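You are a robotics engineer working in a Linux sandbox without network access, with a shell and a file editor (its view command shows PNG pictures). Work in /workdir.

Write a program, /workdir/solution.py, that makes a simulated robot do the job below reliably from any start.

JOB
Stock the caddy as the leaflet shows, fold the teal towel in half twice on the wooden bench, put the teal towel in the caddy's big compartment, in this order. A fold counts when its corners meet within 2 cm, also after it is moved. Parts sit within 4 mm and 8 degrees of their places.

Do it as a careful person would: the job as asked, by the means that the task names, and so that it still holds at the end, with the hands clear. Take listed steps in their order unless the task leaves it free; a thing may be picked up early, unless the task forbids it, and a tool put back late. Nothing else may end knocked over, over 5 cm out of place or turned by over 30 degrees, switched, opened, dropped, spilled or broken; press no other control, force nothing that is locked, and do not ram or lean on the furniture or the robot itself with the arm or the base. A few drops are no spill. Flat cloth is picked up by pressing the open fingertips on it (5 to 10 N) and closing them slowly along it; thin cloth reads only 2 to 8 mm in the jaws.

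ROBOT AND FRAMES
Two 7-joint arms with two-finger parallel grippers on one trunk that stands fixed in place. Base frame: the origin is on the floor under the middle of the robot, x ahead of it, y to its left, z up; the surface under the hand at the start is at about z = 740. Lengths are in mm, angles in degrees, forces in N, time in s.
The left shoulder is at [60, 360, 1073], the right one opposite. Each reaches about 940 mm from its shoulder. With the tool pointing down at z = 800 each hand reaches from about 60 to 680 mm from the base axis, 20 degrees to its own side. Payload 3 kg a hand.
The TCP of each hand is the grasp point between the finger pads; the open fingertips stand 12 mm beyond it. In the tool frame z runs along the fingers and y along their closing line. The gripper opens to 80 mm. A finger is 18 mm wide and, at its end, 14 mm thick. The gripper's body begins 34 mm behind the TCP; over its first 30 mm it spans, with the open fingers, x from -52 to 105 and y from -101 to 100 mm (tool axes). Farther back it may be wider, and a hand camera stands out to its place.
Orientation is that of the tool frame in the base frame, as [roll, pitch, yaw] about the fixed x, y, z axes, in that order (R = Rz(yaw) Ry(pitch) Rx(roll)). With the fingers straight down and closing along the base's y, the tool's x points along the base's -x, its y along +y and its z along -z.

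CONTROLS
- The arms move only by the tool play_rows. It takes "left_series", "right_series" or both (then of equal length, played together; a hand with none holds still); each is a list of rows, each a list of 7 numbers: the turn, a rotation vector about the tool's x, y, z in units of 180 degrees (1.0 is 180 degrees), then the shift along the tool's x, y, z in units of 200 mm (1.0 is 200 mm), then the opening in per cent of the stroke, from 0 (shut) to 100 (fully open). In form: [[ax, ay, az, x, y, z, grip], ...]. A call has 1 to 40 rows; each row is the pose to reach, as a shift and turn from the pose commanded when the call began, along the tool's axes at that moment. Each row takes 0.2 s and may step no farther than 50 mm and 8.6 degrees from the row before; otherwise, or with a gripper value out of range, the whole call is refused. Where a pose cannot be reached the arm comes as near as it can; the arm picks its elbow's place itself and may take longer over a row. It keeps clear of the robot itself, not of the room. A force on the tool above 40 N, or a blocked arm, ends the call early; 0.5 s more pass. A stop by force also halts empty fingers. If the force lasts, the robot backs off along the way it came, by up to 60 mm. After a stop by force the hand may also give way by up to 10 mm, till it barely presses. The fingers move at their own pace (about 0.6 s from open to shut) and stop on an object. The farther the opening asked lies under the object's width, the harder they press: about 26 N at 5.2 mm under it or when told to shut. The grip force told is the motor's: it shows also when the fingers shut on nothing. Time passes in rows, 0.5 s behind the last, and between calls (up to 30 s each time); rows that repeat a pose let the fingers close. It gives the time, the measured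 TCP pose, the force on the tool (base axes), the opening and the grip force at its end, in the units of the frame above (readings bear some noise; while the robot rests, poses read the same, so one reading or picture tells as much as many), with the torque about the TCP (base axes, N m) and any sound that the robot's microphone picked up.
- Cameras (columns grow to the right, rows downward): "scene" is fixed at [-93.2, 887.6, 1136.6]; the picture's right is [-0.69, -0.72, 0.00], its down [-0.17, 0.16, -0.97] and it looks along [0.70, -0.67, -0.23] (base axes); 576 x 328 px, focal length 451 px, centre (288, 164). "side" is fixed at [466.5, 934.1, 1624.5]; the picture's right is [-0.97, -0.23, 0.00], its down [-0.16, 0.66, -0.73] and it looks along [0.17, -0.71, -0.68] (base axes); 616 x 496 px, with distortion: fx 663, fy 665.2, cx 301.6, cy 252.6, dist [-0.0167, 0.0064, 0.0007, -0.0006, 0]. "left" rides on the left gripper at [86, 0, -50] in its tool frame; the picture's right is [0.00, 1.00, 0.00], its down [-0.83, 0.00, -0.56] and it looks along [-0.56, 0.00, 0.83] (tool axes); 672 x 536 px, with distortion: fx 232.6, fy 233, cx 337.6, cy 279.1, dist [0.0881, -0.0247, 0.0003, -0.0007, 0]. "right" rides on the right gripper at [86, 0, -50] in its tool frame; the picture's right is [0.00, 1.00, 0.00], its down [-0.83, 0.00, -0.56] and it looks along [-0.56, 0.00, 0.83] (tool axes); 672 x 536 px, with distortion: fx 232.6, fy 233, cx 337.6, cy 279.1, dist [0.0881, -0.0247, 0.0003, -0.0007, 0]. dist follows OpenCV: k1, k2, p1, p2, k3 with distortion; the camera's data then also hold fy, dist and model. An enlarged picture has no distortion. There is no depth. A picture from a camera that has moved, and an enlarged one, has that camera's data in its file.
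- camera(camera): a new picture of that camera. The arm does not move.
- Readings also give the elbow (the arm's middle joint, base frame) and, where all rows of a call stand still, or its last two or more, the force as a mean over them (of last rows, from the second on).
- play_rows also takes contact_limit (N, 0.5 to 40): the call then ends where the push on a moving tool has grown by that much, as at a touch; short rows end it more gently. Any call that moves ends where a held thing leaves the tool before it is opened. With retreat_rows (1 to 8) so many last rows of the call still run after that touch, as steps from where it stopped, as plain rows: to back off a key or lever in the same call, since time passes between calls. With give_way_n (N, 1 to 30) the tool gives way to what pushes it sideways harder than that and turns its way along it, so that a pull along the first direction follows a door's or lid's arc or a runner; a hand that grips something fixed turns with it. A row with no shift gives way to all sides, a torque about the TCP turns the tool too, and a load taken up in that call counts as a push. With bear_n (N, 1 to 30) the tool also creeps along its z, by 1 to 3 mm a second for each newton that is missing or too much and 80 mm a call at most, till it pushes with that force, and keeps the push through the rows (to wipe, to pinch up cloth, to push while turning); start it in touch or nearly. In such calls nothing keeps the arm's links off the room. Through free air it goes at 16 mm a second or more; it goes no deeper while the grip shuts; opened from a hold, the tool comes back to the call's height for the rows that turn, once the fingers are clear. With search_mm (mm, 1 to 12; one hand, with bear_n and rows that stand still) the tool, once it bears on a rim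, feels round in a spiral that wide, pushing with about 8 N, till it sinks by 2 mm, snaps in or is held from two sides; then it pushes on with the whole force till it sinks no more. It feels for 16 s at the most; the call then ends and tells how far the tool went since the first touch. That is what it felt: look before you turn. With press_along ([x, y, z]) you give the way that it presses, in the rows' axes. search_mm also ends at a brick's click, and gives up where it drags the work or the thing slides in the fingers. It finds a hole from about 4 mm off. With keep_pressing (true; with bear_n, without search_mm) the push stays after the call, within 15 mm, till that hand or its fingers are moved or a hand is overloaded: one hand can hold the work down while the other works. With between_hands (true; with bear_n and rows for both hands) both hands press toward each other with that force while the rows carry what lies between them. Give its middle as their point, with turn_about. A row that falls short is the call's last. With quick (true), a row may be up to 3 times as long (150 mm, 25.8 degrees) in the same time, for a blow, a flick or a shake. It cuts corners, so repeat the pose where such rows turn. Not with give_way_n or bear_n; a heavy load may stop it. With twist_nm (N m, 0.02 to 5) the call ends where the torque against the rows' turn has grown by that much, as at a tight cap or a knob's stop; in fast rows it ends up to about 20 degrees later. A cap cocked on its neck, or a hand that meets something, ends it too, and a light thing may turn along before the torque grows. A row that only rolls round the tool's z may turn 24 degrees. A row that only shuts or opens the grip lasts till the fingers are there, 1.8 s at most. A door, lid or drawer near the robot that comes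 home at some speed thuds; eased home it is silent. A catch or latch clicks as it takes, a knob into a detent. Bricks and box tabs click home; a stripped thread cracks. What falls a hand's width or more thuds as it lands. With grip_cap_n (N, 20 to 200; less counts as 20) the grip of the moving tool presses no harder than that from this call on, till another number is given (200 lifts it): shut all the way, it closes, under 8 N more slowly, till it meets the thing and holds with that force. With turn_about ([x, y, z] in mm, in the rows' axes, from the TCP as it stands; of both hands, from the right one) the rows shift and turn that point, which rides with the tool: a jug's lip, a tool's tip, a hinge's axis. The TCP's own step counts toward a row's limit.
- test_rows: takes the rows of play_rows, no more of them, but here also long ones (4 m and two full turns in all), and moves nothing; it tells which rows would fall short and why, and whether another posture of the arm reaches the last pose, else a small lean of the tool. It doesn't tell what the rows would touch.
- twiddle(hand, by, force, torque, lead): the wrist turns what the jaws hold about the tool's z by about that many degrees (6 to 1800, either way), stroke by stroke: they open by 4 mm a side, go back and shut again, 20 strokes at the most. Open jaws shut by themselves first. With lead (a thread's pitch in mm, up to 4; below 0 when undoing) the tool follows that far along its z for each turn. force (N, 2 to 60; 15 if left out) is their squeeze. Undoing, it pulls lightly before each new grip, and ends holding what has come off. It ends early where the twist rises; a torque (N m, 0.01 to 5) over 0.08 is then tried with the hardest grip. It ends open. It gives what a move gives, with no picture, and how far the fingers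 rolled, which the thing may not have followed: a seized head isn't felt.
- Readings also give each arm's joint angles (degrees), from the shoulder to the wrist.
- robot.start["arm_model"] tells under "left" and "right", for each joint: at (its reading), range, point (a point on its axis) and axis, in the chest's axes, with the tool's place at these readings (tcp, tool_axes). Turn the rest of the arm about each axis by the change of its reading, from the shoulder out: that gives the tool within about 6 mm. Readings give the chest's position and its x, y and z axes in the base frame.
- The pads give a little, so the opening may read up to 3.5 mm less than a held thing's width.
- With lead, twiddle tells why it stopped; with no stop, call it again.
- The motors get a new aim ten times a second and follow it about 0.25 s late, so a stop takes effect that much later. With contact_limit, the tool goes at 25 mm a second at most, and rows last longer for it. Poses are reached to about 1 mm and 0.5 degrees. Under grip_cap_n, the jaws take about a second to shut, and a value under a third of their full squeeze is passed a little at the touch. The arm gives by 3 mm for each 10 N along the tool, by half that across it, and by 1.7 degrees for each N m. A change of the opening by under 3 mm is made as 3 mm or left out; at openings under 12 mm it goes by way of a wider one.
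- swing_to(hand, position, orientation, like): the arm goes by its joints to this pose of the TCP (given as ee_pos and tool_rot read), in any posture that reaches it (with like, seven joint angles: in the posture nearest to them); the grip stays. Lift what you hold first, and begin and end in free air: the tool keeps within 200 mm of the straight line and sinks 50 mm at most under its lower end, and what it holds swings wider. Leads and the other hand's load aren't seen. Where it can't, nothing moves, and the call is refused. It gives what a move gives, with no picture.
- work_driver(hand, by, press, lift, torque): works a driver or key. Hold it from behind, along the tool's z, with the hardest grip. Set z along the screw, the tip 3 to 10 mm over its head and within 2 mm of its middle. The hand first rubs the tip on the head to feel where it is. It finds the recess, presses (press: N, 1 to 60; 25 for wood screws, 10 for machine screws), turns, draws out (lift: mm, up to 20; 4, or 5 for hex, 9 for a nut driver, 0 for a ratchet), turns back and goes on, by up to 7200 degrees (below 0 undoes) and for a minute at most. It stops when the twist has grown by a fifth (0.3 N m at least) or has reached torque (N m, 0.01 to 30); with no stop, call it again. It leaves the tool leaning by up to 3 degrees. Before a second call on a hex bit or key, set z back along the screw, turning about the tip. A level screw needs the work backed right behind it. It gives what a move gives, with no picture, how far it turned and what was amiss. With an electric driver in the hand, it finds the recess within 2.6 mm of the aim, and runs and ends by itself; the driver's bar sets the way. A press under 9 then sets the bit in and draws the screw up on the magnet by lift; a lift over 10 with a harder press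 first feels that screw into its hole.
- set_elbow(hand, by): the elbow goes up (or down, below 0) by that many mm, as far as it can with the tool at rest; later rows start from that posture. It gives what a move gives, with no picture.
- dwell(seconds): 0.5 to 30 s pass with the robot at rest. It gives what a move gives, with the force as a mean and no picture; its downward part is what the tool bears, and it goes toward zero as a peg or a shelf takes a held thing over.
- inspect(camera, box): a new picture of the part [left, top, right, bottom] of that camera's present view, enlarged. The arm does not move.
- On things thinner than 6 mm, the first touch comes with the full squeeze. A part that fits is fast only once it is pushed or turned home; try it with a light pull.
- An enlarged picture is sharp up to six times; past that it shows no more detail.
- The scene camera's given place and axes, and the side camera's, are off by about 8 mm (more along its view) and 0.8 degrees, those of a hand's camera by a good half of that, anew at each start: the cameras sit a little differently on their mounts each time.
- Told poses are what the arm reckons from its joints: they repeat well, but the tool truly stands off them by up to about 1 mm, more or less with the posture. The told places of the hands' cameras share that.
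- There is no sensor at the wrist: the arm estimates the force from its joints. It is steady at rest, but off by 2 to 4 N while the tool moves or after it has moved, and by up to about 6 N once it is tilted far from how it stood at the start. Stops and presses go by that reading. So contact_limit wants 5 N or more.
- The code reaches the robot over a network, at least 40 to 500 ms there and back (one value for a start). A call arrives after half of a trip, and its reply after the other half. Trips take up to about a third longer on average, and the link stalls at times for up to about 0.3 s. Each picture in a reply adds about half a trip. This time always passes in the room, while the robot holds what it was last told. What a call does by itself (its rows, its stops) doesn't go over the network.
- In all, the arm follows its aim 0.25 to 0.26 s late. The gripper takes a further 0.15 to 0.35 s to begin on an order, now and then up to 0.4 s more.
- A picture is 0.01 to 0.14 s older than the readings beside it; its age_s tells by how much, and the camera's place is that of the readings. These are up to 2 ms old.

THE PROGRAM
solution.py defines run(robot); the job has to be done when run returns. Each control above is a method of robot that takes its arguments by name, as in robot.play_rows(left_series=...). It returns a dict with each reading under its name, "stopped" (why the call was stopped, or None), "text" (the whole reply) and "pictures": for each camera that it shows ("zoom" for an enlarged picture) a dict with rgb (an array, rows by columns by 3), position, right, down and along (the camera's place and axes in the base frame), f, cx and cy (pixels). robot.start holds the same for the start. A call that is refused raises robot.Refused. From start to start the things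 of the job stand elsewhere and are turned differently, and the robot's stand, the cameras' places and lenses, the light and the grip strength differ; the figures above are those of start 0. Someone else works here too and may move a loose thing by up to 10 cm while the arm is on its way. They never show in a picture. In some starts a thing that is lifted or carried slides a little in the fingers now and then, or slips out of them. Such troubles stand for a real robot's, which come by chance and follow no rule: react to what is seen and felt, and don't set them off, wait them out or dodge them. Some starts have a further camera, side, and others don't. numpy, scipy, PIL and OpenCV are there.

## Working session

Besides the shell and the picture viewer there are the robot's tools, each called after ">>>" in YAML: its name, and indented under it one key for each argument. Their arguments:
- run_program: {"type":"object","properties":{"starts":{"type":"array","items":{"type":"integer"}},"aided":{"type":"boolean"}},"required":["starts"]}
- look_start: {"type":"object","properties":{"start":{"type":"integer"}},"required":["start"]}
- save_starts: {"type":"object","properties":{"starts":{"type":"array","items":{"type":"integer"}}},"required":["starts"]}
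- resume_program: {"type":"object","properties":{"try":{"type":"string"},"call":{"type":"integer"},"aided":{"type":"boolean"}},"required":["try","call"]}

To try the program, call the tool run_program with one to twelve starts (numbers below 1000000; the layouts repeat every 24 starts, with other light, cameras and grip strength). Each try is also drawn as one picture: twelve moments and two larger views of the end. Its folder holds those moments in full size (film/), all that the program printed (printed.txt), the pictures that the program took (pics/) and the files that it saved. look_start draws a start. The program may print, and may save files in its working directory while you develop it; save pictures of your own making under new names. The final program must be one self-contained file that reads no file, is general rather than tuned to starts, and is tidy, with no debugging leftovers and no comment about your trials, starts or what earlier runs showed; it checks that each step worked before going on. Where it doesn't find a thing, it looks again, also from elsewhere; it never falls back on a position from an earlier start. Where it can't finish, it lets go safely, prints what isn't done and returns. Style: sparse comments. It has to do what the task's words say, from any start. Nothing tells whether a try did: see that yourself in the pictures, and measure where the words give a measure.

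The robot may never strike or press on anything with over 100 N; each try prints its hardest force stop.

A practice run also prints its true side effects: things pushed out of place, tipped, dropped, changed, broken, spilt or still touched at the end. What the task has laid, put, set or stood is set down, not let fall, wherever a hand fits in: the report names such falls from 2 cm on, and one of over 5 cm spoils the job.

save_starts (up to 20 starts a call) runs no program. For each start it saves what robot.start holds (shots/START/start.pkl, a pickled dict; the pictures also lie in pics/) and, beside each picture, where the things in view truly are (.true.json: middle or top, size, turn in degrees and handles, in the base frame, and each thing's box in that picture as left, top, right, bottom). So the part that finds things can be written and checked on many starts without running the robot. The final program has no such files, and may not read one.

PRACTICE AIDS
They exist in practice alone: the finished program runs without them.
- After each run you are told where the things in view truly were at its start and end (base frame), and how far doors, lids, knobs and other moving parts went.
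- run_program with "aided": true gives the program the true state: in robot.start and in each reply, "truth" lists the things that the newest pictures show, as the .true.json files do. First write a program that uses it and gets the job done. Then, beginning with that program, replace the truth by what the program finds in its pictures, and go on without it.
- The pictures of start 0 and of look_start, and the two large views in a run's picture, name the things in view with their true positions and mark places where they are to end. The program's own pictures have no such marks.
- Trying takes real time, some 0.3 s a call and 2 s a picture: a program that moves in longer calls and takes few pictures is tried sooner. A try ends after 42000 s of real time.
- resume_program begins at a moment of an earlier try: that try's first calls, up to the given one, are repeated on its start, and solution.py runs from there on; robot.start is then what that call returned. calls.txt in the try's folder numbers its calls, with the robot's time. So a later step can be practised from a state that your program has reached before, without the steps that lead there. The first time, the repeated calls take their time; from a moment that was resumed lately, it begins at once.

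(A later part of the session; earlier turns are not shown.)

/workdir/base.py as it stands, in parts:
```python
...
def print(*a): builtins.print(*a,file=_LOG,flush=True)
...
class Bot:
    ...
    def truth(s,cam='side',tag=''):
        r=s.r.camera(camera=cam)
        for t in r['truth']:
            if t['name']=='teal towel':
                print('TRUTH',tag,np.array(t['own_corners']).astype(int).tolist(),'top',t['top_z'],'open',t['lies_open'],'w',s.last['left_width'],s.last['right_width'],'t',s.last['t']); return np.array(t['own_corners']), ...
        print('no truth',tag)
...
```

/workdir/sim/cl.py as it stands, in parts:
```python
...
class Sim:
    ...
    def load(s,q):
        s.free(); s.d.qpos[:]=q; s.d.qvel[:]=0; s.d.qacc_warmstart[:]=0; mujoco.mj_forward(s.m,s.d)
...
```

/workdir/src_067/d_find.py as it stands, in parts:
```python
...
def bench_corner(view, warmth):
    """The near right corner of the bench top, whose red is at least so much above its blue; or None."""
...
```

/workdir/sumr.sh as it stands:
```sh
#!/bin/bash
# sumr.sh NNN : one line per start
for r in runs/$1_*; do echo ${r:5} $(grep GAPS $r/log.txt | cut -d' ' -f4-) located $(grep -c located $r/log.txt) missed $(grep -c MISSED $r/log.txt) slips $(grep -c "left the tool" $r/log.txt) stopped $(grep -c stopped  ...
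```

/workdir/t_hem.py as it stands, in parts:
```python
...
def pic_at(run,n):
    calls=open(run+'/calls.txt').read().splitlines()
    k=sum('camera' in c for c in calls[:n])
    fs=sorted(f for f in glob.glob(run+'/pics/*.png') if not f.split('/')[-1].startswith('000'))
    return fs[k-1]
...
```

>>> run_program:
  starts: [145,146,148,150,151,152,153,154,156,158,161,165]
  aided: true

```text
start 145: the program ran to its end; ended at 575 s after 326 calls; force stops 0; side effects: none; picture: runs/068_start145/film.png
truly, at the start (base frame, mm): grey caddy middle [780.0, 45.0, 762.0], turned -123.0 degrees; green brush middle [702.0, 375.0, 758.0], turned -90.0 degrees; red brush middle [702.0, 335.0, 758.0], turned -90.0 degrees; yellow brush middle [702.0, 295.0, 758.0], turned -90.0 degrees; orange bottle middle [876.0, 518.0, 801.0], turned 46.0 degrees; blue bottle middle [908.0, 301.0, 805.0], turned -90.0 degrees; purple jar middle [834.0, 299.0, 768.0], turned -90.0 degrees; pink jar middle [834.0, 371.0, 768.0], turned -90.0 degrees; teal towel middle [733.0, -300.0, 762.0], its own corners [[749.0, -280.0, 741.0], [817.0, -365.0, 744.0], [764.0, -330.0, 788.0], [599.0, -251.0, 741.0]], 29% lying open; wooden bench top [980.0, 100.0, 740.0], turned -90.0 degrees; caddy's big compartment top [776.0, 90.0, 744.0], turned -123.0 degrees
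truly, at the end (base frame, mm): grey caddy middle [763.0, 45.0, 762.0], turned -123.0 degrees; green brush middle [828.0, -51.0, 821.0], turned -127.0 degrees; red brush middle [875.0, 26.0, 821.0], turned -168.0 degrees; yellow brush middle [853.0, -14.0, 821.0], turned -97.0 degrees; orange bottle middle [793.0, -105.0, 805.0], turned 30.0 degrees; blue bottle middle [911.0, 77.0, 805.0], turned -151.0 degrees; purple jar middle [720.0, -55.0, 768.0], turned -90.0 degrees; pink jar middle [640.0, -4.0, 768.0], turned -141.0 degrees; teal towel middle [748.0, 78.0, 748.0], its own corners [[723.0, 174.0, 751.0], [730.0, 177.0, 748.0], [729.0, 175.0, 746.0], [724.0, 169.0, 745.0]], 28% lying open; wooden bench top [980.0, 100.0, 740.0], turned -90.0 degrees; caddy's big compartment top [758.0, 89.0, 744.0], turned -123.0 degrees; white drying tray middle [780.0, 336.0, 749.0], turned -90.0 degrees
Done: the caddy is stocked, and the towel lies folded in its big compartment.

start 146: the program ran to its end; ended at 574 s after 300 calls; force stops 0; side effects: none; picture: runs/068_start146/film.png
truly, at the start (base frame, mm): grey caddy middle [802.0, 132.0, 762.0], turned -92.0 degrees; green brush middle [702.0, 425.0, 758.0], turned -90.0 degrees; red brush middle [702.0, 385.0, 758.0], turned -90.0 degrees; yellow brush middle [702.0, 345.0, 758.0], turned -90.0 degrees; orange bottle middle [901.0, 475.0, 801.0], turned -121.0 degrees; blue bottle middle [908.0, 351.0, 805.0], turned -90.0 degrees; purple jar middle [834.0, 349.0, 768.0], turned -90.0 degrees; pink jar middle [834.0, 421.0, 768.0], turned -90.0 degrees; teal towel middle [701.0, -235.0, 761.0], its own corners [[719.0, -247.0, 741.0], [729.0, -325.0, 741.0], [712.0, -287.0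, 778.0], [614.0, -123.0, 741.0]], 31% lying open; wooden bench top [980.0, 150.0, 740.0], turned -90.0 degrees; caddy's big compartment top [776.0, 168.0, 744.0], turned -92.0 degrees; white drying tray middle [780.0, 385.0, 749.0], turned -90.0 degrees
truly, at the end (base frame, mm): grey caddy middle [783.0, 133.0, 762.0], turned -92.0 degrees; green brush middle [888.0, 84.0, 821.0], turned -135.0 degrees; red brush middle [891.0, 174.0, 821.0], turned -121.0 degrees; yellow brush middle [890.0, 129.0, 821.0], turned -149.0 degrees; orange bottle middle [887.0, 22.0, 805.0], turned -88.0 degrees; blue bottle middle [893.0, 238.0, 805.0], turned -124.0 degrees; purple jar middle [800.0, 25.0, 768.0], turned -61.0 degrees; pink jar middle [703.0, 26.0, 768.0], turned -122.0 degrees; teal towel middle [759.0, 178.0, 748.0], its own corners [[830.0, 109.0, 753.0], [827.0, 104.0, 748.0], [827.0, 106.0, 746.0], [829.0, 113.0, 745.0]], 27% lying open; wooden bench top [980.0, 150.0, 740.0], turned -90.0 degrees; caddy's big compartment top [756.0, 168.0, 744.0], turned -92.0 degrees; white drying tray middle [780.0, 384.0, 749.0], turned -90.0 degrees; caddy leaflet middle [1078.0, 202.0, 873.0], turned -87.0 degrees
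Done: the caddy is stocked, and the towel lies folded in its big compartment.

start 148: the program ran to its end; ended at 575 s after 274 calls; force stops 0; side effects: none; picture: runs/068_start148/film.png
truly, at the start (base frame, mm): grey caddy middle [724.0, 17.0, 762.0], turned 84.0 degrees; green brush middle [652.0, 375.0, 758.0], turned -90.0 degrees; red brush middle [652.0, 335.0, 758.0], turned -90.0 degrees; yellow brush middle [652.0, 295.0, 758.0], turned -90.0 degrees; orange bottle middle [858.0, 369.0, 805.0], turned -90.0 degrees; blue bottle middle [840.0, 314.0, 805.0], turned 94.0 degrees; purple jar middle [784.0, 299.0, 768.0], turned -90.0 degrees; pink jar middle [784.0, 371.0, 768.0], turned -90.0 degrees; teal towel middle [694.0, -329.0, 760.0], its own corners [[721.0, -332.0, 741.0], [739.0, -429.0, 741.0], [687.0, -382.0, 781.0], [625.0, -211.0, 741.0]], 31% lying open; wooden bench top [930.0, 100.0, 740.0], turned -90.0 degrees; caddy's big compartment top [749.0, -21.0, 744.0], turned 84.0 degrees; white drying tray middle [730.0, 335.0, 749.0], turned -90.0 degrees
truly, at the end (base frame, mm): grey caddy middle [724.0, 18.0, 762.0], turned 84.0 degrees; green brush middle [622.0, 74.0, 821.0], turned -149.0 degrees; red brush middle [614.0, -16.0, 821.0], turned 121.0 degrees; yellow brush middle [618.0, 29.0, 821.0], turned -154.0 degrees; orange bottle middle [628.0, 136.0, 805.0], turned -121.0 degrees; blue bottle middle [607.0, -78.0, 805.0], turned 97.0 degrees; purple jar middle [716.0, 127.0, 768.0], turned -167.0 degrees; pink jar middle [813.0, 117.0, 768.0], turned -135.0 degrees; teal towel middle [754.0, -8.0, 748.0], its own corners [[815.0, -88.0, 750.0], [811.0, -86.0, 747.0], [817.0, -77.0,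 745.0], [817.0, -82.0, 751.0]], 27% lying open; wooden bench top [930.0, 100.0, 740.0], turned -90.0 degrees; caddy's big compartment top [749.0, -20.0, 744.0], turned 84.0 degrees; white drying tray middle [730.0, 333.0, 749.0], turned -90.0 degrees; caddy leaflet middle [1053.0, 152.0, 873.0], turned -98.0 degrees
Done: the caddy is stocked, and the towel lies folded in its big compartment.

start 150: the program ran to its end; ended at 560 s after 284 calls; force stops 0; side effects: none; picture: runs/068_start150/film.png
truly, at the start (base frame, mm): grey caddy middle [701.0, 140.0, 762.0], turned -90.0 degrees; green brush middle [652.0, 425.0, 758.0], turned -90.0 degrees; red brush middle [652.0, 385.0, 758.0], turned -90.0 degrees; yellow brush middle [652.0, 345.0, 758.0], turned -90.0 degrees; orange bottle middle [828.0, 550.0, 801.0], turned 118.0 degrees; blue bottle middle [858.0, 351.0, 805.0], turned -90.0 degrees; purple jar middle [784.0, 349.0, 768.0], turned -90.0 degrees; pink jar middle [784.0, 421.0, 768.0], turned -90.0 degrees; teal towel middle [737.0, -293.0, 761.0], its own corners [[758.0, -289.0, 741.0], [810.0, -362.0, 741.0], [766.0, -322.0, 794.0], [628.0, -208.0, 741.0]], 30% lying open; wooden bench top [930.0, 150.0, 740.0], turned -90.0 degrees; caddy's big compartment top [673.0, 176.0, 744.0], turned -90.0 degrees; white drying tray middle [730.0, 385.0, 749.0], turned -90.0 degrees
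truly, at the end (base frame, mm): grey caddy middle [701.0, 140.0, 762.0], turned -90.0 degrees; green brush middle [808.0, 94.0, 821.0], turned -133.0 degrees; red brush middle [808.0, 185.0, 821.0], turned -111.0 degrees; yellow brush middle [808.0, 139.0, 821.0], turned -142.0 degrees; orange bottle middle [807.0, 31.0, 805.0], turned 53.0 degrees; blue bottle middle [808.0, 249.0, 805.0], turned -116.0 degrees; purple jar middle [721.0, 33.0, 768.0], turned -62.0 degrees; pink jar middle [626.0, 33.0, 768.0], turned -125.0 degrees; teal towel middle [671.0, 187.0, 748.0], its own corners [[743.0, 122.0, 745.0], [739.0, 119.0, 749.0], [739.0, 113.0, 747.0], [737.0, 118.0, 746.0]], 27% lying open; wooden bench top [930.0, 150.0, 740.0], turned -90.0 degrees; caddy's big compartment top [673.0, 175.0, 744.0], turned -90.0 degrees; white drying tray middle [730.0, 385.0, 749.0], turned -90.0 degrees; caddy leaflet middle [1066.0, 165.0, 873.0], turned -87.0 degrees
Done: the caddy is stocked, and the towel lies folded in its big compartment.

start 151: the program ran to its end; ended at 673 s after 317 calls; force stops 0; side effects: none; picture: runs/068_start151/film.png
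truly, at the start (base frame, mm): grey caddy middle [733.0, 38.0, 762.0], turned 27.0 degrees; green brush middle [652.0, 375.0, 758.0], turned -90.0 degrees; red brush middle [652.0, 335.0, 758.0], turned -90.0 degrees; yellow brush middle [652.0, 295.0, 758.0], turned -90.0 degrees; orange bottle middle [858.0, 369.0, 805.0], turned -90.0 degrees; blue bottle middle [843.0, 291.0, 805.0], turned 85.0 degrees; purple jar middle [784.0, 299.0, 768.0], turned -90.0 degrees; pink jar middle [784.0, 371.0, 768.0], turned -90.0 degrees; teal towel middle [748.0, -288.0, 762.0], its own corners [[769.0, -292.0, 741.0], [812.0, -361.0, 741.0], [767.0, -331.0, 794.0], [670.0, -170.0, 741.0]], 31% lying open; wooden bench top [930.0, 100.0, 740.0], turned -90.0 degrees; caddy's big compartment top [714.0, -3.0, 744.0], turned 27.0 degrees; white drying tray middle [730.0, 335.0, 749.0], turned -90.0 degrees
truly, at the end (base frame, mm): grey caddy middle [733.0, 38.0, 762.0], turned 27.0 degrees; green brush middle [726.0, 154.0, 821.0], turned -153.0 degrees; red brush middle [644.0, 114.0, 821.0], turned -149.0 degrees; yellow brush middle [685.0, 134.0, 821.0], turned -146.0 degrees; orange bottle middle [782.0, 183.0, 805.0], turned 143.0 degrees; blue bottle middle [589.0, 86.0, 805.0], turned 27.0 degrees; purple jar middle [822.0, 104.0, 768.0], turned 113.0 degrees; pink jar middle [865.0, 19.0, 768.0], turned -1.0 degrees; teal towel middle [706.0, -7.0, 748.0], its own corners [[719.0, 92.0, 746.0], [714.0, 89.0, 745.0], [712.0, 92.0, 749.0], [720.0, 90.0, 748.0]], 28% lying open; wooden bench top [930.0, 100.0, 740.0], turned -90.0 degrees; caddy's big compartment top [715.0, -3.0, 744.0], turned 27.0 degrees; white drying tray middle [730.0, 335.0, 749.0],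 turned -90.0 degrees; caddy leaflet middle [1044.0, 25.0, 873.0], turned -89.0 degrees
Done: the caddy is stocked, and the towel lies folded in its big compartment.

start 152: the program ran to its end; ended at 768 s after 412 calls; force stops 0; side effects: none; picture: runs/068_start152/film.png
truly, at the start (base frame, mm): grey caddy middle [713.0, 70.0, 762.0], turned -76.0 degrees; green brush middle [652.0, 375.0, 758.0], turned -90.0 degrees; red brush middle [652.0, 335.0, 758.0], turned -90.0 degrees; yellow brush middle [652.0, 295.0, 758.0], turned -90.0 degrees; orange bottle middle [824.0, 456.0, 801.0], turned 86.0 degrees; blue bottle middle [858.0, 301.0, 805.0], turned -90.0 degrees; purple jar middle [784.0, 299.0, 768.0], turned -90.0 degrees; pink jar middle [784.0, 371.0, 768.0], turned -90.0 degrees; teal towel middle [660.0, -402.0, 759.0], its own corners [[673.0, -369.0, 741.0], [749.0, -450.0, 741.0], [686.0, -431.0, 788.0], [526.0, -356.0, 741.0]], 29% lying open; wooden bench top [930.0, 100.0, 740.0], turned -90.0 degrees; caddy's big compartment top [677.0, 97.0, 744.0], turned -76.0 degrees
truly, at the end (base frame, mm): grey caddy middle [712.0, 72.0, 762.0], turned -75.0 degrees; green brush middle [826.0, 56.0, 821.0], turned -123.0 degrees; red brush middle [803.0, 143.0, 821.0], turned -89.0 degrees; yellow brush middle [815.0, 100.0, 821.0], turned -127.0 degrees; orange bottle middle [841.0, -5.0, 805.0], turned 21.0 degrees; blue bottle middle [789.0, 204.0, 805.0], turned -107.0 degrees; purple jar middle [759.0, -26.0, 768.0], turned 3.0 degrees; pink jar middle [664.0, -51.0, 768.0], turned -117.0 degrees; teal towel middle [673.0, 109.0, 748.0], its own corners [[760.0, 66.0, 745.0], [760.0, 61.0, 750.0],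 [758.0, 57.0, 749.0], [757.0, 60.0, 746.0]], 27% lying open; wooden bench top [930.0, 100.0, 740.0], turned -90.0 degrees; caddy's big compartment top [676.0, 99.0, 744.0], turned -75.0 degrees; white drying tray middle [730.0, 335.0, 749.0], turned -90.0 degrees
Done: the caddy is stocked, and the towel lies folded in its big compartment.

start 153: the program ran to its end; ended at 582 s after 325 calls; force stops 0; side effects: none; picture: runs/068_start153/film.png
truly, at the start (base frame, mm): grey caddy middle [795.0, 101.0, 762.0], turned -110.0 degrees; green brush middle [702.0, 425.0, 758.0], turned -90.0 degrees; red brush middle [702.0, 385.0, 758.0], turned -90.0 degrees; yellow brush middle [702.0, 345.0, 758.0], turned -90.0 degrees; orange bottle middle [916.0, 526.0, 801.0], turned 66.0 degrees; blue bottle middle [908.0, 351.0, 805.0], turned -90.0 degrees; purple jar middle [834.0, 349.0, 768.0], turned -90.0 degrees; pink jar middle [834.0, 421.0, 768.0], turned -90.0 degrees; teal towel middle [753.0, -281.0, 761.0], its own corners [[775.0, -280.0, 741.0], [816.0, -344.0, 756.0], [765.0, -334.0, 781.0], [689.0, -170.0, 741.0]], 28% lying open; wooden bench top [980.0, 150.0, 740.0], turned -90.0 degrees; caddy's big compartment top [780.0, 144.0, 744.0], turned -110.0 degrees; white drying tray middle [780.0, 385.0, 749.0], turned -90.0 degrees
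truly, at the end (base frame, mm): grey caddy middle [777.0, 102.0, 762.0], turned -109.0 degrees; green brush middle [864.0, 25.0, 821.0], turned -140.0 degrees; red brush middle [893.0, 110.0, 821.0], turned -134.0 degrees; yellow brush middle [879.0, 67.0, 821.0], turned -118.0 degrees; orange bottle middle [844.0, -35.0, 805.0], turned 55.0 degrees; blue bottle middle [913.0, 170.0, 805.0], turned -129.0 degrees; purple jar middle [761.0, -6.0, 768.0], turned 10.0 degrees; pink jar middle [671.0, 25.0, 768.0], turned -134.0 degrees; teal towel middle [765.0, 157.0, 748.0], its own corners [[809.0, 70.0, 745.0], [807.0, 69.0, 751.0], [805.0, 64.0, 748.0], [801.0, 65.0, 745.0]], 28% lying open; wooden bench top [980.0, 150.0, 740.0], turned -90.0 degrees; caddy's big compartment top [762.0, 144.0, 744.0], turned -109.0 degrees; white drying tray middle [780.0, 385.0, 749.0], turned -90.0 degrees; caddy leaflet middle [1120.0, 107.0, 873.0], turned -79.0 degrees
Done: the caddy is stocked, and the towel lies folded in its big compartment.

start 154: the program ran to its end; ended at 647 s after 290 calls; force stops 0; side effects: none; picture: runs/068_start154/film.png
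truly, at the start (base frame, mm): grey caddy middle [720.0, 27.0, 762.0], turned -13.0 degrees; green brush middle [652.0, 325.0, 758.0], turned -90.0 degrees; red brush middle [652.0, 285.0, 758.0], turned -90.0 degrees; yellow brush middle [652.0, 245.0, 758.0], turned -90.0 degrees; orange bottle middle [878.0, 401.0, 801.0], turned -143.0 degrees; blue bottle middle [841.0, 241.0, 805.0], turned -167.0 degrees; purple jar middle [784.0, 249.0, 768.0], turned -90.0 degrees; pink jar middle [784.0, 321.0, 768.0], turned -90.0 degrees; teal towel middle [743.0, -430.0, 759.0], its own corners [[762.0, -428.0, 741.0], [805.0, -503.0, 741.0], [770.0, -460.0, 794.0], [636.0, -333.0, 741.0]], 30% lying open; wooden bench top [930.0, 50.0, 740.0], turned -90.0 degrees; caddy's big compartment top [679.0, 7.0, 744.0], turned -13.0 degrees; white drying tray middle [730.0, 285.0, 749.0], turned -90.0 degrees
truly, at the end (base frame, mm): grey caddy middle [699.0, 27.0, 762.0], turned -14.0 degrees; green brush middle [768.0, 121.0, 821.0], turned -139.0 degrees; red brush middle [681.0, 142.0, 821.0], turned -137.0 degrees; yellow brush middle [724.0, 131.0, 821.0], turned -137.0 degrees; orange bottle middle [829.0, 104.0, 805.0], turned -155.0 degrees; blue bottle middle [620.0, 157.0, 805.0], turned 100.0 degrees; purple jar middle [808.0, 21.0, 768.0], turned 47.0 degrees; pink jar middle [786.0, -72.0, 768.0], turned -10.0 degrees; teal towel middle [648.0, 14.0, 750.0], its own corners [[732.0, 62.0, 745.0], [731.0, 58.0, 750.0], [736.0, 57.0, 748.0], [732.0, 57.0, 746.0]], 26% lying open; wooden bench top [930.0, 50.0, 740.0], turned -90.0 degrees; caddy's big compartment top [658.0, 8.0, 744.0], turned -14.0 degrees; white drying tray middle [730.0, 286.0, 749.0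], turned -90.0 degrees; caddy leaflet middle [1029.0, 60.0, 873.0], turned -92.0 degrees
Done: the caddy is stocked, and the towel lies folded in its big compartment.

start 156: the program ran to its end; ended at 573 s after 282 calls; force stops 0; side effects: none; picture: runs/068_start156/film.png
truly, at the start (base frame, mm): grey caddy middle [728.0, 109.0, 762.0], turned -178.0 degrees; green brush middle [652.0, 425.0, 758.0], turned -90.0 degrees; red brush middle [652.0, 385.0, 758.0], turned -90.0 degrees; yellow brush middle [652.0, 345.0, 758.0], turned -90.0 degrees; orange bottle middle [881.0, 508.0, 801.0], turned 46.0 degrees; blue bottle middle [858.0, 351.0, 805.0], turned -90.0 degrees; purple jar middle [784.0, 349.0, 768.0], turned -90.0 degrees; pink jar middle [784.0, 421.0, 768.0], turned -90.0 degrees; teal towel middle [719.0, -330.0, 763.0], its own corners [[733.0, -319.0, 741.0], [799.0, -386.0, 741.0], [743.0, -368.0, 787.0], [608.0, -233.0, 741.0]], 31% lying open; wooden bench top [930.0, 150.0, 740.0], turned -90.0 degrees; caddy's big compartment top [762.0, 138.0, 744.0], turned -178.0 degrees; white drying tray middle [730.0, 385.0, 749.0], turned -90.0 degrees
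truly, at the end (base frame, mm): grey caddy middle [709.0, 107.0, 762.0], turned -177.0 degrees; green brush middle [669.0, -2.0, 821.0], turned -174.0 degrees; red brush middle [758.0, 3.0, 821.0], turned -160.0 degrees; yellow brush middle [714.0, 0.0, 821.0], turned -173.0 degrees; orange bottle middle [607.0, -4.0, 805.0], turned -7.0 degrees; blue bottle middle [822.0, 6.0, 805.0], turned -94.0 degrees; purple jar middle [601.0, 82.0, 768.0], turned -79.0 degrees; pink jar middle [598.0, 178.0, 768.0], turned -50.0 degrees; teal towel middle [731.0, 138.0, 748.0], its own corners [[791.0, 212.0, 745.0], [795.0, 211.0, 750.0], [800.0, 212.0, 749.0], [796.0, 210.0, 746.0]], 28% lying open; wooden bench top [930.0, 150.0, 740.0], turned -90.0 degrees; caddy's big compartment top [743.0, 137.0, 744.0], turned -177.0 degrees; white drying tray middle [730.0, 384.0, 749.0], turned -90.0 degrees; caddy leaflet middle [1033.0, 139.0, 873.0], turned -97.0 degrees
Done: the caddy is stocked, and the towel lies folded in its big compartment.

start 158: the program ran to its end; ended at 615 s after 323 calls; force stops 0; side effects: none; picture: runs/068_start158/film.png
truly, at the start (base frame, mm): grey caddy middle [720.0, 16.0, 762.0], turned -79.0 degrees; green brush middle [652.0, 325.0, 758.0], turned -90.0 degrees; red brush middle [652.0, 285.0, 758.0], turned -90.0 degrees; yellow brush middle [652.0, 245.0, 758.0], turned -90.0 degrees; orange bottle middle [887.0, 391.0, 801.0], turned 49.0 degrees; blue bottle middle [858.0, 251.0, 805.0], turned -90.0 degrees; purple jar middle [784.0, 249.0, 768.0], turned -90.0 degrees; pink jar middle [784.0, 321.0, 768.0], turned -90.0 degrees; teal towel middle [744.0, -402.0, 759.0], its own corners [[762.0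, -409.0, 741.0], [774.0, -503.0, 741.0], [735.0, -454.0, 781.0], [688.0, -275.0, 741.0]], 31% lying open; wooden bench top [930.0, 50.0, 740.0], turned -90.0 degrees; caddy's big compartment top [686.0, 45.0, 744.0], turned -79.0 degrees; white drying tray middle [730.0, 285.0, 749.0], turned -90.0 degrees
truly, at the end (base frame, mm): grey caddy middle [720.0, 16.0, 762.0], turned -79.0 degrees; green brush middle [834.0, -9.0, 821.0], turned -125.0 degrees; red brush middle [816.0, 80.0, 821.0], turned -92.0 degrees; yellow brush middle [825.0, 36.0, 821.0], turned -131.0 degrees; orange bottle middle [844.0, -71.0, 805.0], turned -67.0 degrees; blue bottle middle [805.0, 143.0, 805.0], turned -99.0 degrees; purple jar middle [759.0, -86.0, 768.0], turned -61.0 degrees; pink jar middle [665.0, -103.0, 768.0], turned -123.0 degrees; teal towel middle [682.0, 60.0, 748.0], its own corners [[765.0, 5.0, 749.0], [763.0, -1.0, 748.0], [763.0, 2.0, 746.0], [759.0, 8.0, 745.0]], 27% lying open; wooden bench top [930.0, 50.0, 740.0], turned -90.0 degrees; caddy's big compartment top [686.0, 45.0, 744.0], turned -79.0 degrees; white drying tray middle [730.0, 287.0, 749.0], turned -91.0 degrees; caddy leaflet middle [1061.0, -2.0, 873.0], turned -81.0 degrees
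Done: the caddy is stocked, and the towel lies folded in its big compartment.

start 161: the program ran to its end; ended at 626 s after 296 calls; force stops 1, the hardest at 46 N; side effects: none; picture: runs/068_start161/film.png
truly, at the start (base frame, mm): grey caddy middle [741.0, -44.0, 762.0], turned -121.0 degrees; green brush middle [652.0, 275.0, 758.0], turned -90.0 degrees; red brush middle [652.0, 235.0, 758.0], turned -90.0 degrees; yellow brush middle [652.0, 195.0, 758.0], turned -90.0 degrees; orange bottle middle [864.0, 347.0, 801.0], turned -133.0 degrees; blue bottle middle [858.0, 201.0, 805.0], turned -90.0 degrees; purple jar middle [784.0, 199.0, 768.0], turned -90.0 degrees; pink jar middle [784.0, 271.0, 768.0], turned -90.0 degrees; teal towel middle [769.0, -411.0, 761.0], its own corners [[787.0, -422.0, 741.0], [771.0, -494.0, 742.0], [802.0, -441.0, 789.0], [708.0, -292.0, 741.0]], 26% lying open; wooden bench top [930.0, 0.0, 740.0], turned -90.0 degrees; caddy's big compartment top [736.0, 0.0, 744.0], turned -121.0 degrees; white drying tray middle [730.0, 235.0, 749.0], turned -90.0 degrees
truly, at the end (base frame, mm): grey caddy middle [721.0, -43.0, 762.0], turned -121.0 degrees; green brush middle [789.0, -137.0, 821.0], turned -125.0 degrees; red brush middle [836.0, -60.0, 821.0], turned -146.0 degrees; yellow brush middle [813.0, -99.0, 821.0], turned -121.0 degrees; orange bottle middle [756.0, -192.0, 805.0], turned -90.0 degrees; blue bottle middle [868.0, -6.0, 805.0], turned -157.0 degrees; purple jar middle [681.0, -147.0, 768.0], turned -27.0 degrees; pink jar middle [600.0, -95.0, 768.0], turned -140.0 degrees; teal towel middle [706.0, -9.0, 748.0], its own corners [[685.0, 88.0, 746.0], [681.0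, 84.0, 745.0], [683.0, 87.0, 748.0], [687.0, 87.0, 747.0]], 28% lying open; wooden bench top [930.0, 0.0, 740.0], turned -90.0 degrees; caddy's big compartment top [715.0, 1.0, 744.0], turned -121.0 degrees; white drying tray middle [730.0, 235.0, 749.0], turned -90.0 degrees; caddy leaflet middle [1056.0, 29.0, 873.0], turned -87.0 degrees
Done: the caddy is stocked, and the towel lies folded in its big compartment.

start 165: the program ran to its end; ended at 660 s after 362 calls; force stops 0; side effects: none; picture: runs/068_start165/film.png
truly, at the start (base frame, mm): grey caddy middle [729.0, -1.0, 762.0], turned -165.0 degrees; green brush middle [652.0, 325.0, 758.0], turned -90.0 degrees; red brush middle [652.0, 285.0, 758.0], turned -90.0 degrees; yellow brush middle [652.0, 245.0, 758.0], turned -90.0 degrees; orange bottle middle [902.0, 416.0, 801.0], turned 96.0 degrees; blue bottle middle [858.0, 251.0, 805.0], turned -90.0 degrees; purple jar middle [784.0, 249.0, 768.0], turned -90.0 degrees; pink jar middle [784.0, 321.0, 768.0], turned -90.0 degrees; teal towel middle [712.0, -405.0, 761.0], its own corners [[725.0, -366.0, 741.0], [786.0, -460.0, 741.0], [722.0, -458.0, 788.0], [601.0, -316.0, 741.0]], 31% lying open; wooden bench top [930.0, 50.0, 740.0], turned -90.0 degrees; caddy's big compartment top [756.0, 36.0, 744.0], turned -165.0 degrees; white drying tray middle [730.0, 285.0, 749.0], turned -90.0 degrees
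truly, at the end (base frame, mm): grey caddy middle [711.0, 0.0, 762.0], turned -164.0 degrees; green brush middle [697.0, -114.0, 821.0], turned -153.0 degrees; red brush middle [784.0, -90.0, 821.0], turned -157.0 degrees; yellow brush middle [740.0, -102.0, 821.0], turned -151.0 degrees; orange bottle middle [637.0, -132.0, 805.0], turned 60.0 degrees; blue bottle middle [844.0, -74.0, 805.0], turned -131.0 degrees; purple jar middle [612.0, -49.0, 768.0], turned -136.0 degrees; pink jar middle [586.0, 44.0, 768.0], turned 161.0 degrees; teal towel middle [724.0, 36.0, 748.0], its own corners [[768.0, 122.0, 755.0], [774.0, 123.0, 751.0], [774.0, 121.0, 746.0], [766.0, 123.0, 745.0]], 28% lying open; wooden bench top [930.0, 50.0, 740.0], turned -90.0 degrees; caddy's big compartment top [737.0, 37.0, 744.0], turned -164.0 degrees; white drying tray middle [730.0, 285.0, 749.0], turned -90.0 degrees; caddy leaflet middle [1039.0, 21.0, 873.0], turned -89.0 degrees
Done: the caddy is stocked, and the towel lies folded in its big compartment.
```

```bash
cd /workdir; ./sumr.sh 068; python3 signed.py runs/068_*; grep -v " test " runs/068_start161/log.txt | grep -v "TRUE\|TRUTH" | grep -B6 -A4 "stopped" | cut -c1-220 | head -40
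```

```text
068_start145 [3,8,8,8,8,10] located 1 missed 0 slips 1 stopped 1 drags 8 refused 0 spread 1 f2 1 short 16
068_start146 [3,7,8,8,9,10] located 0 missed 0 slips 0 stopped 1 drags 8 refused 1 spread 1 f2 1 short 0
068_start148 [5,6,8,8,11,12] located 0 missed 0 slips 0 stopped 0 drags 6 refused 0 spread 1 f2 1 short 0
068_start150 [4,5,6,6,7,10] located 0 missed 0 slips 0 stopped 0 drags 7 refused 0 spread 1 f2 1 short 0
068_start151 [3,5,6,7,8,8] located 0 missed 0 slips 0 stopped 2 drags 8 refused 0 spread 1 f2 1 short 2
068_start152 [4,5,5,7,7,10] located 4 missed 0 slips 0 stopped 10 drags 5 refused 0 spread 1 f2 1 short 0
068_start153 [5,6,6,8,9,9] located 1 missed 1 slips 0 stopped 0 drags 8 refused 0 spread 1 f2 1 short 0
068_start154 [4,4,5,5,6,7] located 0 missed 0 slips 0 stopped 0 drags 6 refused 0 spread 1 f2 1 short 1
068_start156 [4,5,5,5,6,10] located 0 missed 0 slips 0 stopped 1 drags 6 refused 0 spread 1 f2 1 short 0
068_start158 [4,5,6,7,8,10] located 1 missed 1 slips 0 stopped 1 drags 6 refused 0 spread 1 f2 1 short 0
068_start161 [2,3,4,5,6,7] located 0 missed 0 slips 0 stopped 1 drags 6 refused 0 spread 1 f2 1 short 0
068_start165 [5,7,8,10,10,11] located 1 missed 0 slips 1 stopped 2 drags 8 refused 0 spread 1 f2 1 short 12
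 145 F2   5/  0   7/  0   3/  0 z 5 | pre   6/  1   8/  2   3/  1 z 5 | l t 15 side  180 z 797 [4.5] | end   7/  0   9/  0   3/ -3 z 6
 146 F2   3/  0   6/ -2   3/ -2 z 7 | pre   2/  0   6/ -2   2/ -3 z 7 | l t  0 side    0 z 779 [6.5] | end   7/  1   9/  1   3/ -2 z 8
 148 F2  -2/ -1   4/  0  -5/  0 z 6 | pre  -3/ -1   3/  0  -6/  0 z 6 | r t-18 side -180 z 797 [6.2] | end   9/  5  11/  0   4/  0 z 6
 150 F2  -2/  0   8/  1   0/ -1 z 5 | pre  -3/  0   7/  1   0/ -1 z 5 | l t  0 side    0 z 779 [4.7] | end   3/  6   9/  4   2/  4 z 4
 151 F2   0/  0  -1/  2  -3/  0 z 4 | pre   1/  1  -2/  2  -4/  0 z 4 | l t  0 side   12 z 779 [4.8] | end   5/  0   5/  2   0/ -3 z 4
 152 F2   0/ -1   5/  0   1/ -3 z 7 | pre   0/ -1   5/ -1   3/ -3 z 6 | r t-18 side    0 z 781 [6.6] | end   5/  4   8/  4   4/  1 z 5
 153 F2  -1/  0   4/ -2  -1/ -3 z 4 | pre  -1/ -1   3/ -1  -2/ -3 z 5 | l t  0 side    0 z 779 [6.4] | end   7/  5   7/  1   1/  1 z 6
 154 F2  -2/  0   4/  3  -1/  2 z 6 | pre  -1/  2   4/  6  -1/  4 z 6 | r t  0 side    0 z 779 [6.8] | end   0/  3   4/  2  -1/  4 z 5
 156 F2  -1/  0   5/ -1   0/ -2 z 5 | pre  -1/ -1   6/ -1   0/ -2 z 5 | l t  0 side -180 z 780 [6.5] | end   4/  2   8/  0   3/  1 z 5
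 158 F2   2/ -4  12/  0   7/  0 z 4 | pre   2/ -4  12/  0   6/  0 z 4 | r t-18 side    0 z 781 [5.1] | end   6/ -2   9/ -2   4/ -5 z 4
 161 F2  -2/ -1   2/  1   0/  0 z 4 | pre  -2/  0   1/  4  -1/  0 z 4 | r t  0 side -180 z 780 [6.8] | end   5/  1   5/  3   3/  0 z 3
 165 F2   3/  1   1/  0   0/  1 z 9 | pre   3/  1   1/ -1  -2/  0 z 9 | l t 15 side  180 z 797 [6.5] | end   7/  4   7/  2   1/  1 z10
259 524.0 drag 9.0 [-90,0] [[117,199,90],[115,51,90]] z 754.3 True
263 533.0 box [114,50] 0.9 [155,155] 95.3 way [2.3,0.4]
265 536.8 caddy votes 5.8
265 536.8 ways right [10.8,8.8,8.8,8.2,8.1]
266 536.8 stow right 0 10.8 [689,-38,780] 180.0 0.7 0.1
268 547.2 as before right 264 100.0
270 552.6 stopped stopped in row 11 (right hand): the force on the tool passed its limit at 46 N (the readings are from after the stop); the commanded pose is now the measured one
270 552.6 held [71.3] [1.4,-1.3,-1.3]
274 560.9 box [114,50] 1.5 [155,155] 95.5 way [3.2,0.1]
276 564.9 caddy votes 5.8
276 564.9 ways right [10.8,8.8,8.8,8.2,8.1]
```

```bash
cd /workdir && grep -v " test " runs/068_start161/log.txt | grep -v "TRUE\|TRUTH" | grep "held\|box\|towel" | cut -c1-120 | tail -14; grep "TRUTH" runs/068_start161/log.txt | tail -9 | head -6 | cut -c1-120;  for s in 145 165; do grep -v " test " runs/068_start$s/log.txt | grep -v "TRUE\|TRUTH" | grep -B2 -A2 " short " | cut -c1-190 | head -24; echo; done
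```

```text
173 339.4 towel [158,167] -30.5 area 26.7 filled 27.9 creases 105 [-106,43] False
182 363.7 towel [273,180] -19.9 area 79.6 filled 79.8 creases 33 [-185,-85] False
192 388.5 towel [141,205] -42.2 area 92.9 filled 98.1 creases 2 [-130,68] False
201 409.8 towel [155,216] -1.4 area 98.5 filled 99.4 creases 0 [-11.4,-4.2] True
210 423.3 towel [127,215] -0.4 area 95.9 filled 99.9 creases 1 [19.9,22] True
218 440.8 held [2.2,2.2] [2,-0.6,5.7] [3.3,0,6]
233 472.2 box [87,216] 0.0 [150,299] 96.8 way [28,-88.1]
242 485.6 box [116,130] 0.6 [150,294] 96.7 way [0.3,-0.3]
246 495.4 held [2.9] [0.9,1.7,9.5]
254 509.5 box [117,199] 0.0 [153,152] 96.3 way [-2,-147]
263 533.0 box [114,50] 0.9 [155,155] 95.3 way [2.3,0.4]
270 552.6 held [71.3] [1.4,-1.3,-1.3]
274 560.9 box [114,50] 1.5 [155,155] 95.5 way [3.2,0.1]
281 582.1 held [6.8] [1,0.6,1.8]
265 536.8   TRUTH right [[42,121,742],[42,123,741],[42,122,745],[46,124,743]] top 756.0 open 0.28
268 547.2   TRUTH right [[42,121,742],[42,123,741],[42,122,745],[46,124,743]] top 756.0 open 0.28
274 560.9   TRUTH right [[42,121,742],[42,123,741],[42,122,745],[46,124,743]] top 756.0 open 0.27
276 564.9   TRUTH right [[42,121,742],[42,123,741],[42,122,745],[46,124,743]] top 756.0 open 0.27
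279 575.3   TRUTH right [[42,121,742],[42,123,741],[42,122,745],[46,124,743]] top 756.0 open 0.27
282 582.1   TRUTH right [[42,115,742],[42,116,741],[44,113,745],[46,117,743]] top 766.0 open 0.25
```

```bash
cd /workdir && cat > t_corner.py <<'EOF'
exec(open('/workdir/t_hem.py').read().split("if __name__")[0])
for run in sys.argv[1:]:
    T=open(run+'/log.txt').read(); L=T.splitlines()
    b=truth(int(run.split('start')[1])%24)['wooden bench']['top']; vis=np.array([b[0]-410.,b[1]-620.])
    ms=re.findall(r'mount (\[.*?\])',T)
    n=int([l for l in L if ' mount [' in l][-1].split()[0]); calls=open(run+'/calls.txt').read().splitlines()
    k=next(i for i in range(n,len(calls)) if 'camera' in calls[i])+1
    v=load(pic_at(run,k),np.array(eval(ms[0])))
    c=bench_corner(v,0.08)
    held=[l.split() for l in L if ' held [' in l]
    print(run[5:],None if c is None else np.round(c-vis,1),' '.join('/'.join(w[4:]) for w in held))
EOF
python3 t_corner.py runs/068_* runs/067_* runs/066_*
```

```text
068_start145 [0.  1.2] [0.5,-0.4,8]/[0.7,1.3,4.8] [-1.5,4.7,8.7] [-0.8,-1.4,5.8]
068_start146 [ 0.5 -0.8] [3.5,-2.3,5.7]/[4.2,-0.3,5.1] [1.9,2.8,9.3] [3.1,-0.1,3.7]
068_start148 [ 0.2 -1.9] [2.7,-0.6,6.2]/[4.2,-0.4,9] [-0.3,-2.1,11.6] [-0.5,-2.5,2]
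068_start150 [-1.5  0.6] [2.2,0.2,8.8]/[1.9,1.8,9.1] [-1.9,4.2,3.8] [1.7,-0.2,6]
068_start151 [-0.6 -1.1] [1.4,-1,6.7]/[1.6,-0.4,7.4] [-1,1.3,7.9] [1.2,-2.1,4.2]
068_start152 [-1.8  0.2] [4.2,1.3,6]/[2.1,0,7.6] [1.3,2.5,11.1] [1.2,1.8,6.8]
068_start153 [ 0.  -0.3] [1.5,0.5,9.1]/[1.8,1,3.7] [0.3,2.3,2.8] [0.2,1.4,2.6]
068_start154 [-1.8 -0.2] [1.1,3.6,8.8]/[2.6,-2,7.9] [0.1,0.3,4.6] [0.6,-1.4,4.9]
068_start156 [ 0.3 -1.9] [1.2,-0.6,5.7]/[2.3,1.1,7.9] [1.4,1.5,5.4] [0.5,0,2.1]
068_start158 [-0.5  0.2] [0.3,0.6,3.1]/[0.2,2.1,6] [-1.5,2.6,9.9] [-1.9,0.7,1]
068_start161 [-1.1  0.8] [2,-0.6,5.7]/[3.3,0,6] [0.9,1.7,9.5] [1.4,-1.3,-1.3] [1,0.6,1.8]
068_start165 [-1.3 -1.7] [1.1,1.3,8.2]/[1.5,-0.1,7.6] [-0.7,3.7,8.4] [2,1.1,3]
067_start144 [ 0.2 -0.3] [1.8,-0.2,-0.7]/[0.3,0,9.7] [-0.1,2.1,5.5] [3.3,0.7,3.9]
067_start147 [-0.9  0.5] [-0.2,2.9,2.8]/[1.7,1.1,6.4] [-1.9,2.2,5.6] [-1.7,1,5.3]
067_start149 [-0.6 -3.8] [-0.4,-0.8,4.4]/[3.4,2.8,6.3] [0.2,3,5.8] [-0.6,2.3,5.3]
067_start155 [-0.7 -0.3] [1.1,0.4,5.6]/[1.1,-1.9,7.6] [2.4,0.1,8.8] [1.4,1.3,6.8]
067_start157 [-1.6  0.3] [4.5,-3.5,1.5]/[1,-1,2.7] [-0.2,0.2,10] [3.2,-2.8,3.5]
067_start159 [-0.9  0.3] [1.3,0.7,2.7]/[2.8,2.7,10.7] [-2.5,2.4,4.9] [-1.9,2.4,4.1]
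067_start160 [0.3 0.2] [4.1,-4.3,8.2]/[-0.6,-0.8,5.3] [-2,1.3,3.6] [-1.9,2.6,4.8]
067_start162 [0.1 0.1] [2,1.9,6.3]/[2.9,2.8,13.9] [-0.3,5.6,5.9] [0.5,0.6,5.5]
067_start163 [-0.9 -3.3] [2.6,-0.1,9.2]/[3.2,0.8,8.5] [0.1,4,13.2] [0.1,1.3,7.5]
067_start164 [-0.5  0.2] [1,-0.2,1.3]/[2.8,2.1,8.8] [-0.5,5.2,8] [-0.3,1.3,2.6]
067_start166 [-1.3 -0.1] [0.3,-1,2.5]/[2.4,2.1,9.3] [0.4,3.7,11.3] [-0.4,0.4,5.3]
067_start167 [-0.9  0.2] [1.8,-1.4,7.8]/[0,-1.8,2.8] [-0.4,-0.2,1.9] [-0.5,1,3.4]
066_start121 [0.2 0.1] [3.6,1.2,4.1]/[-2.1,0.2,3.8] [-1.6,4.1,14] [0.5,1.7,8.8]
066_start122 [-0.9 -0.3] [3.9,-1.8,7.7]/[0.1,-0.8,8.8] [-4.4,1.6,13] [3.2,-0.5,4.2]
066_start124 [ 0.1 -0.7] [2.4,1,5.9]/[2.2,0.3,8.9] [-2.7,1.5,5.4] [-1.3,3.8,6.6]
066_start126 [-0.8  0.1] [2.3,-2.1,5.5]/[2.4,-1.1,6.3] [1.4,-0.7,6] [1.1,0.5,0.1]
066_start127 [-1.6 -0.7] [1.6,-0.2,5.8]/[1.9,0.3,6.6] [1.9,0.1,2] [0.7,1.3,4.3]
066_start128 [ -13.  -355.3] [0.5,1.5,4.8]/[3.6,0.7,8.5] [0.4,2.9,6.4] [-0.2,1.3,3.9]
066_start129 [ 0.2 -2.9] 
066_start130 [0.  0.4] [2.5,-0.1,11.2]/[0.7,-0.9,5.3] [-3.3,0.8,8.7] [-4.9,-0.5,4.6]
066_start132 [-0.3  0.5] [3.7,-1.9,4.3]/[1.5,0.1,10.9] [-2.5,3.1,10.4] [3.7,-0.6,4.8]
066_start134 [-0.7  0.3] [1.5,0.4,6.7]/[3.9,2.1,7.4] [1.5,-1,8.4]/[3.7,1.6,8] [2.3,2.6,11.2] [3.5,1.3,4]
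066_start137 [-0.9 -0.6] [2.2,-0.2,5.3]/[2.8,0.8,9.5] [0.1,1.4,4.9] [-1.1,1,6.1]
066_start141 [ 0.6 -1.7] 
```

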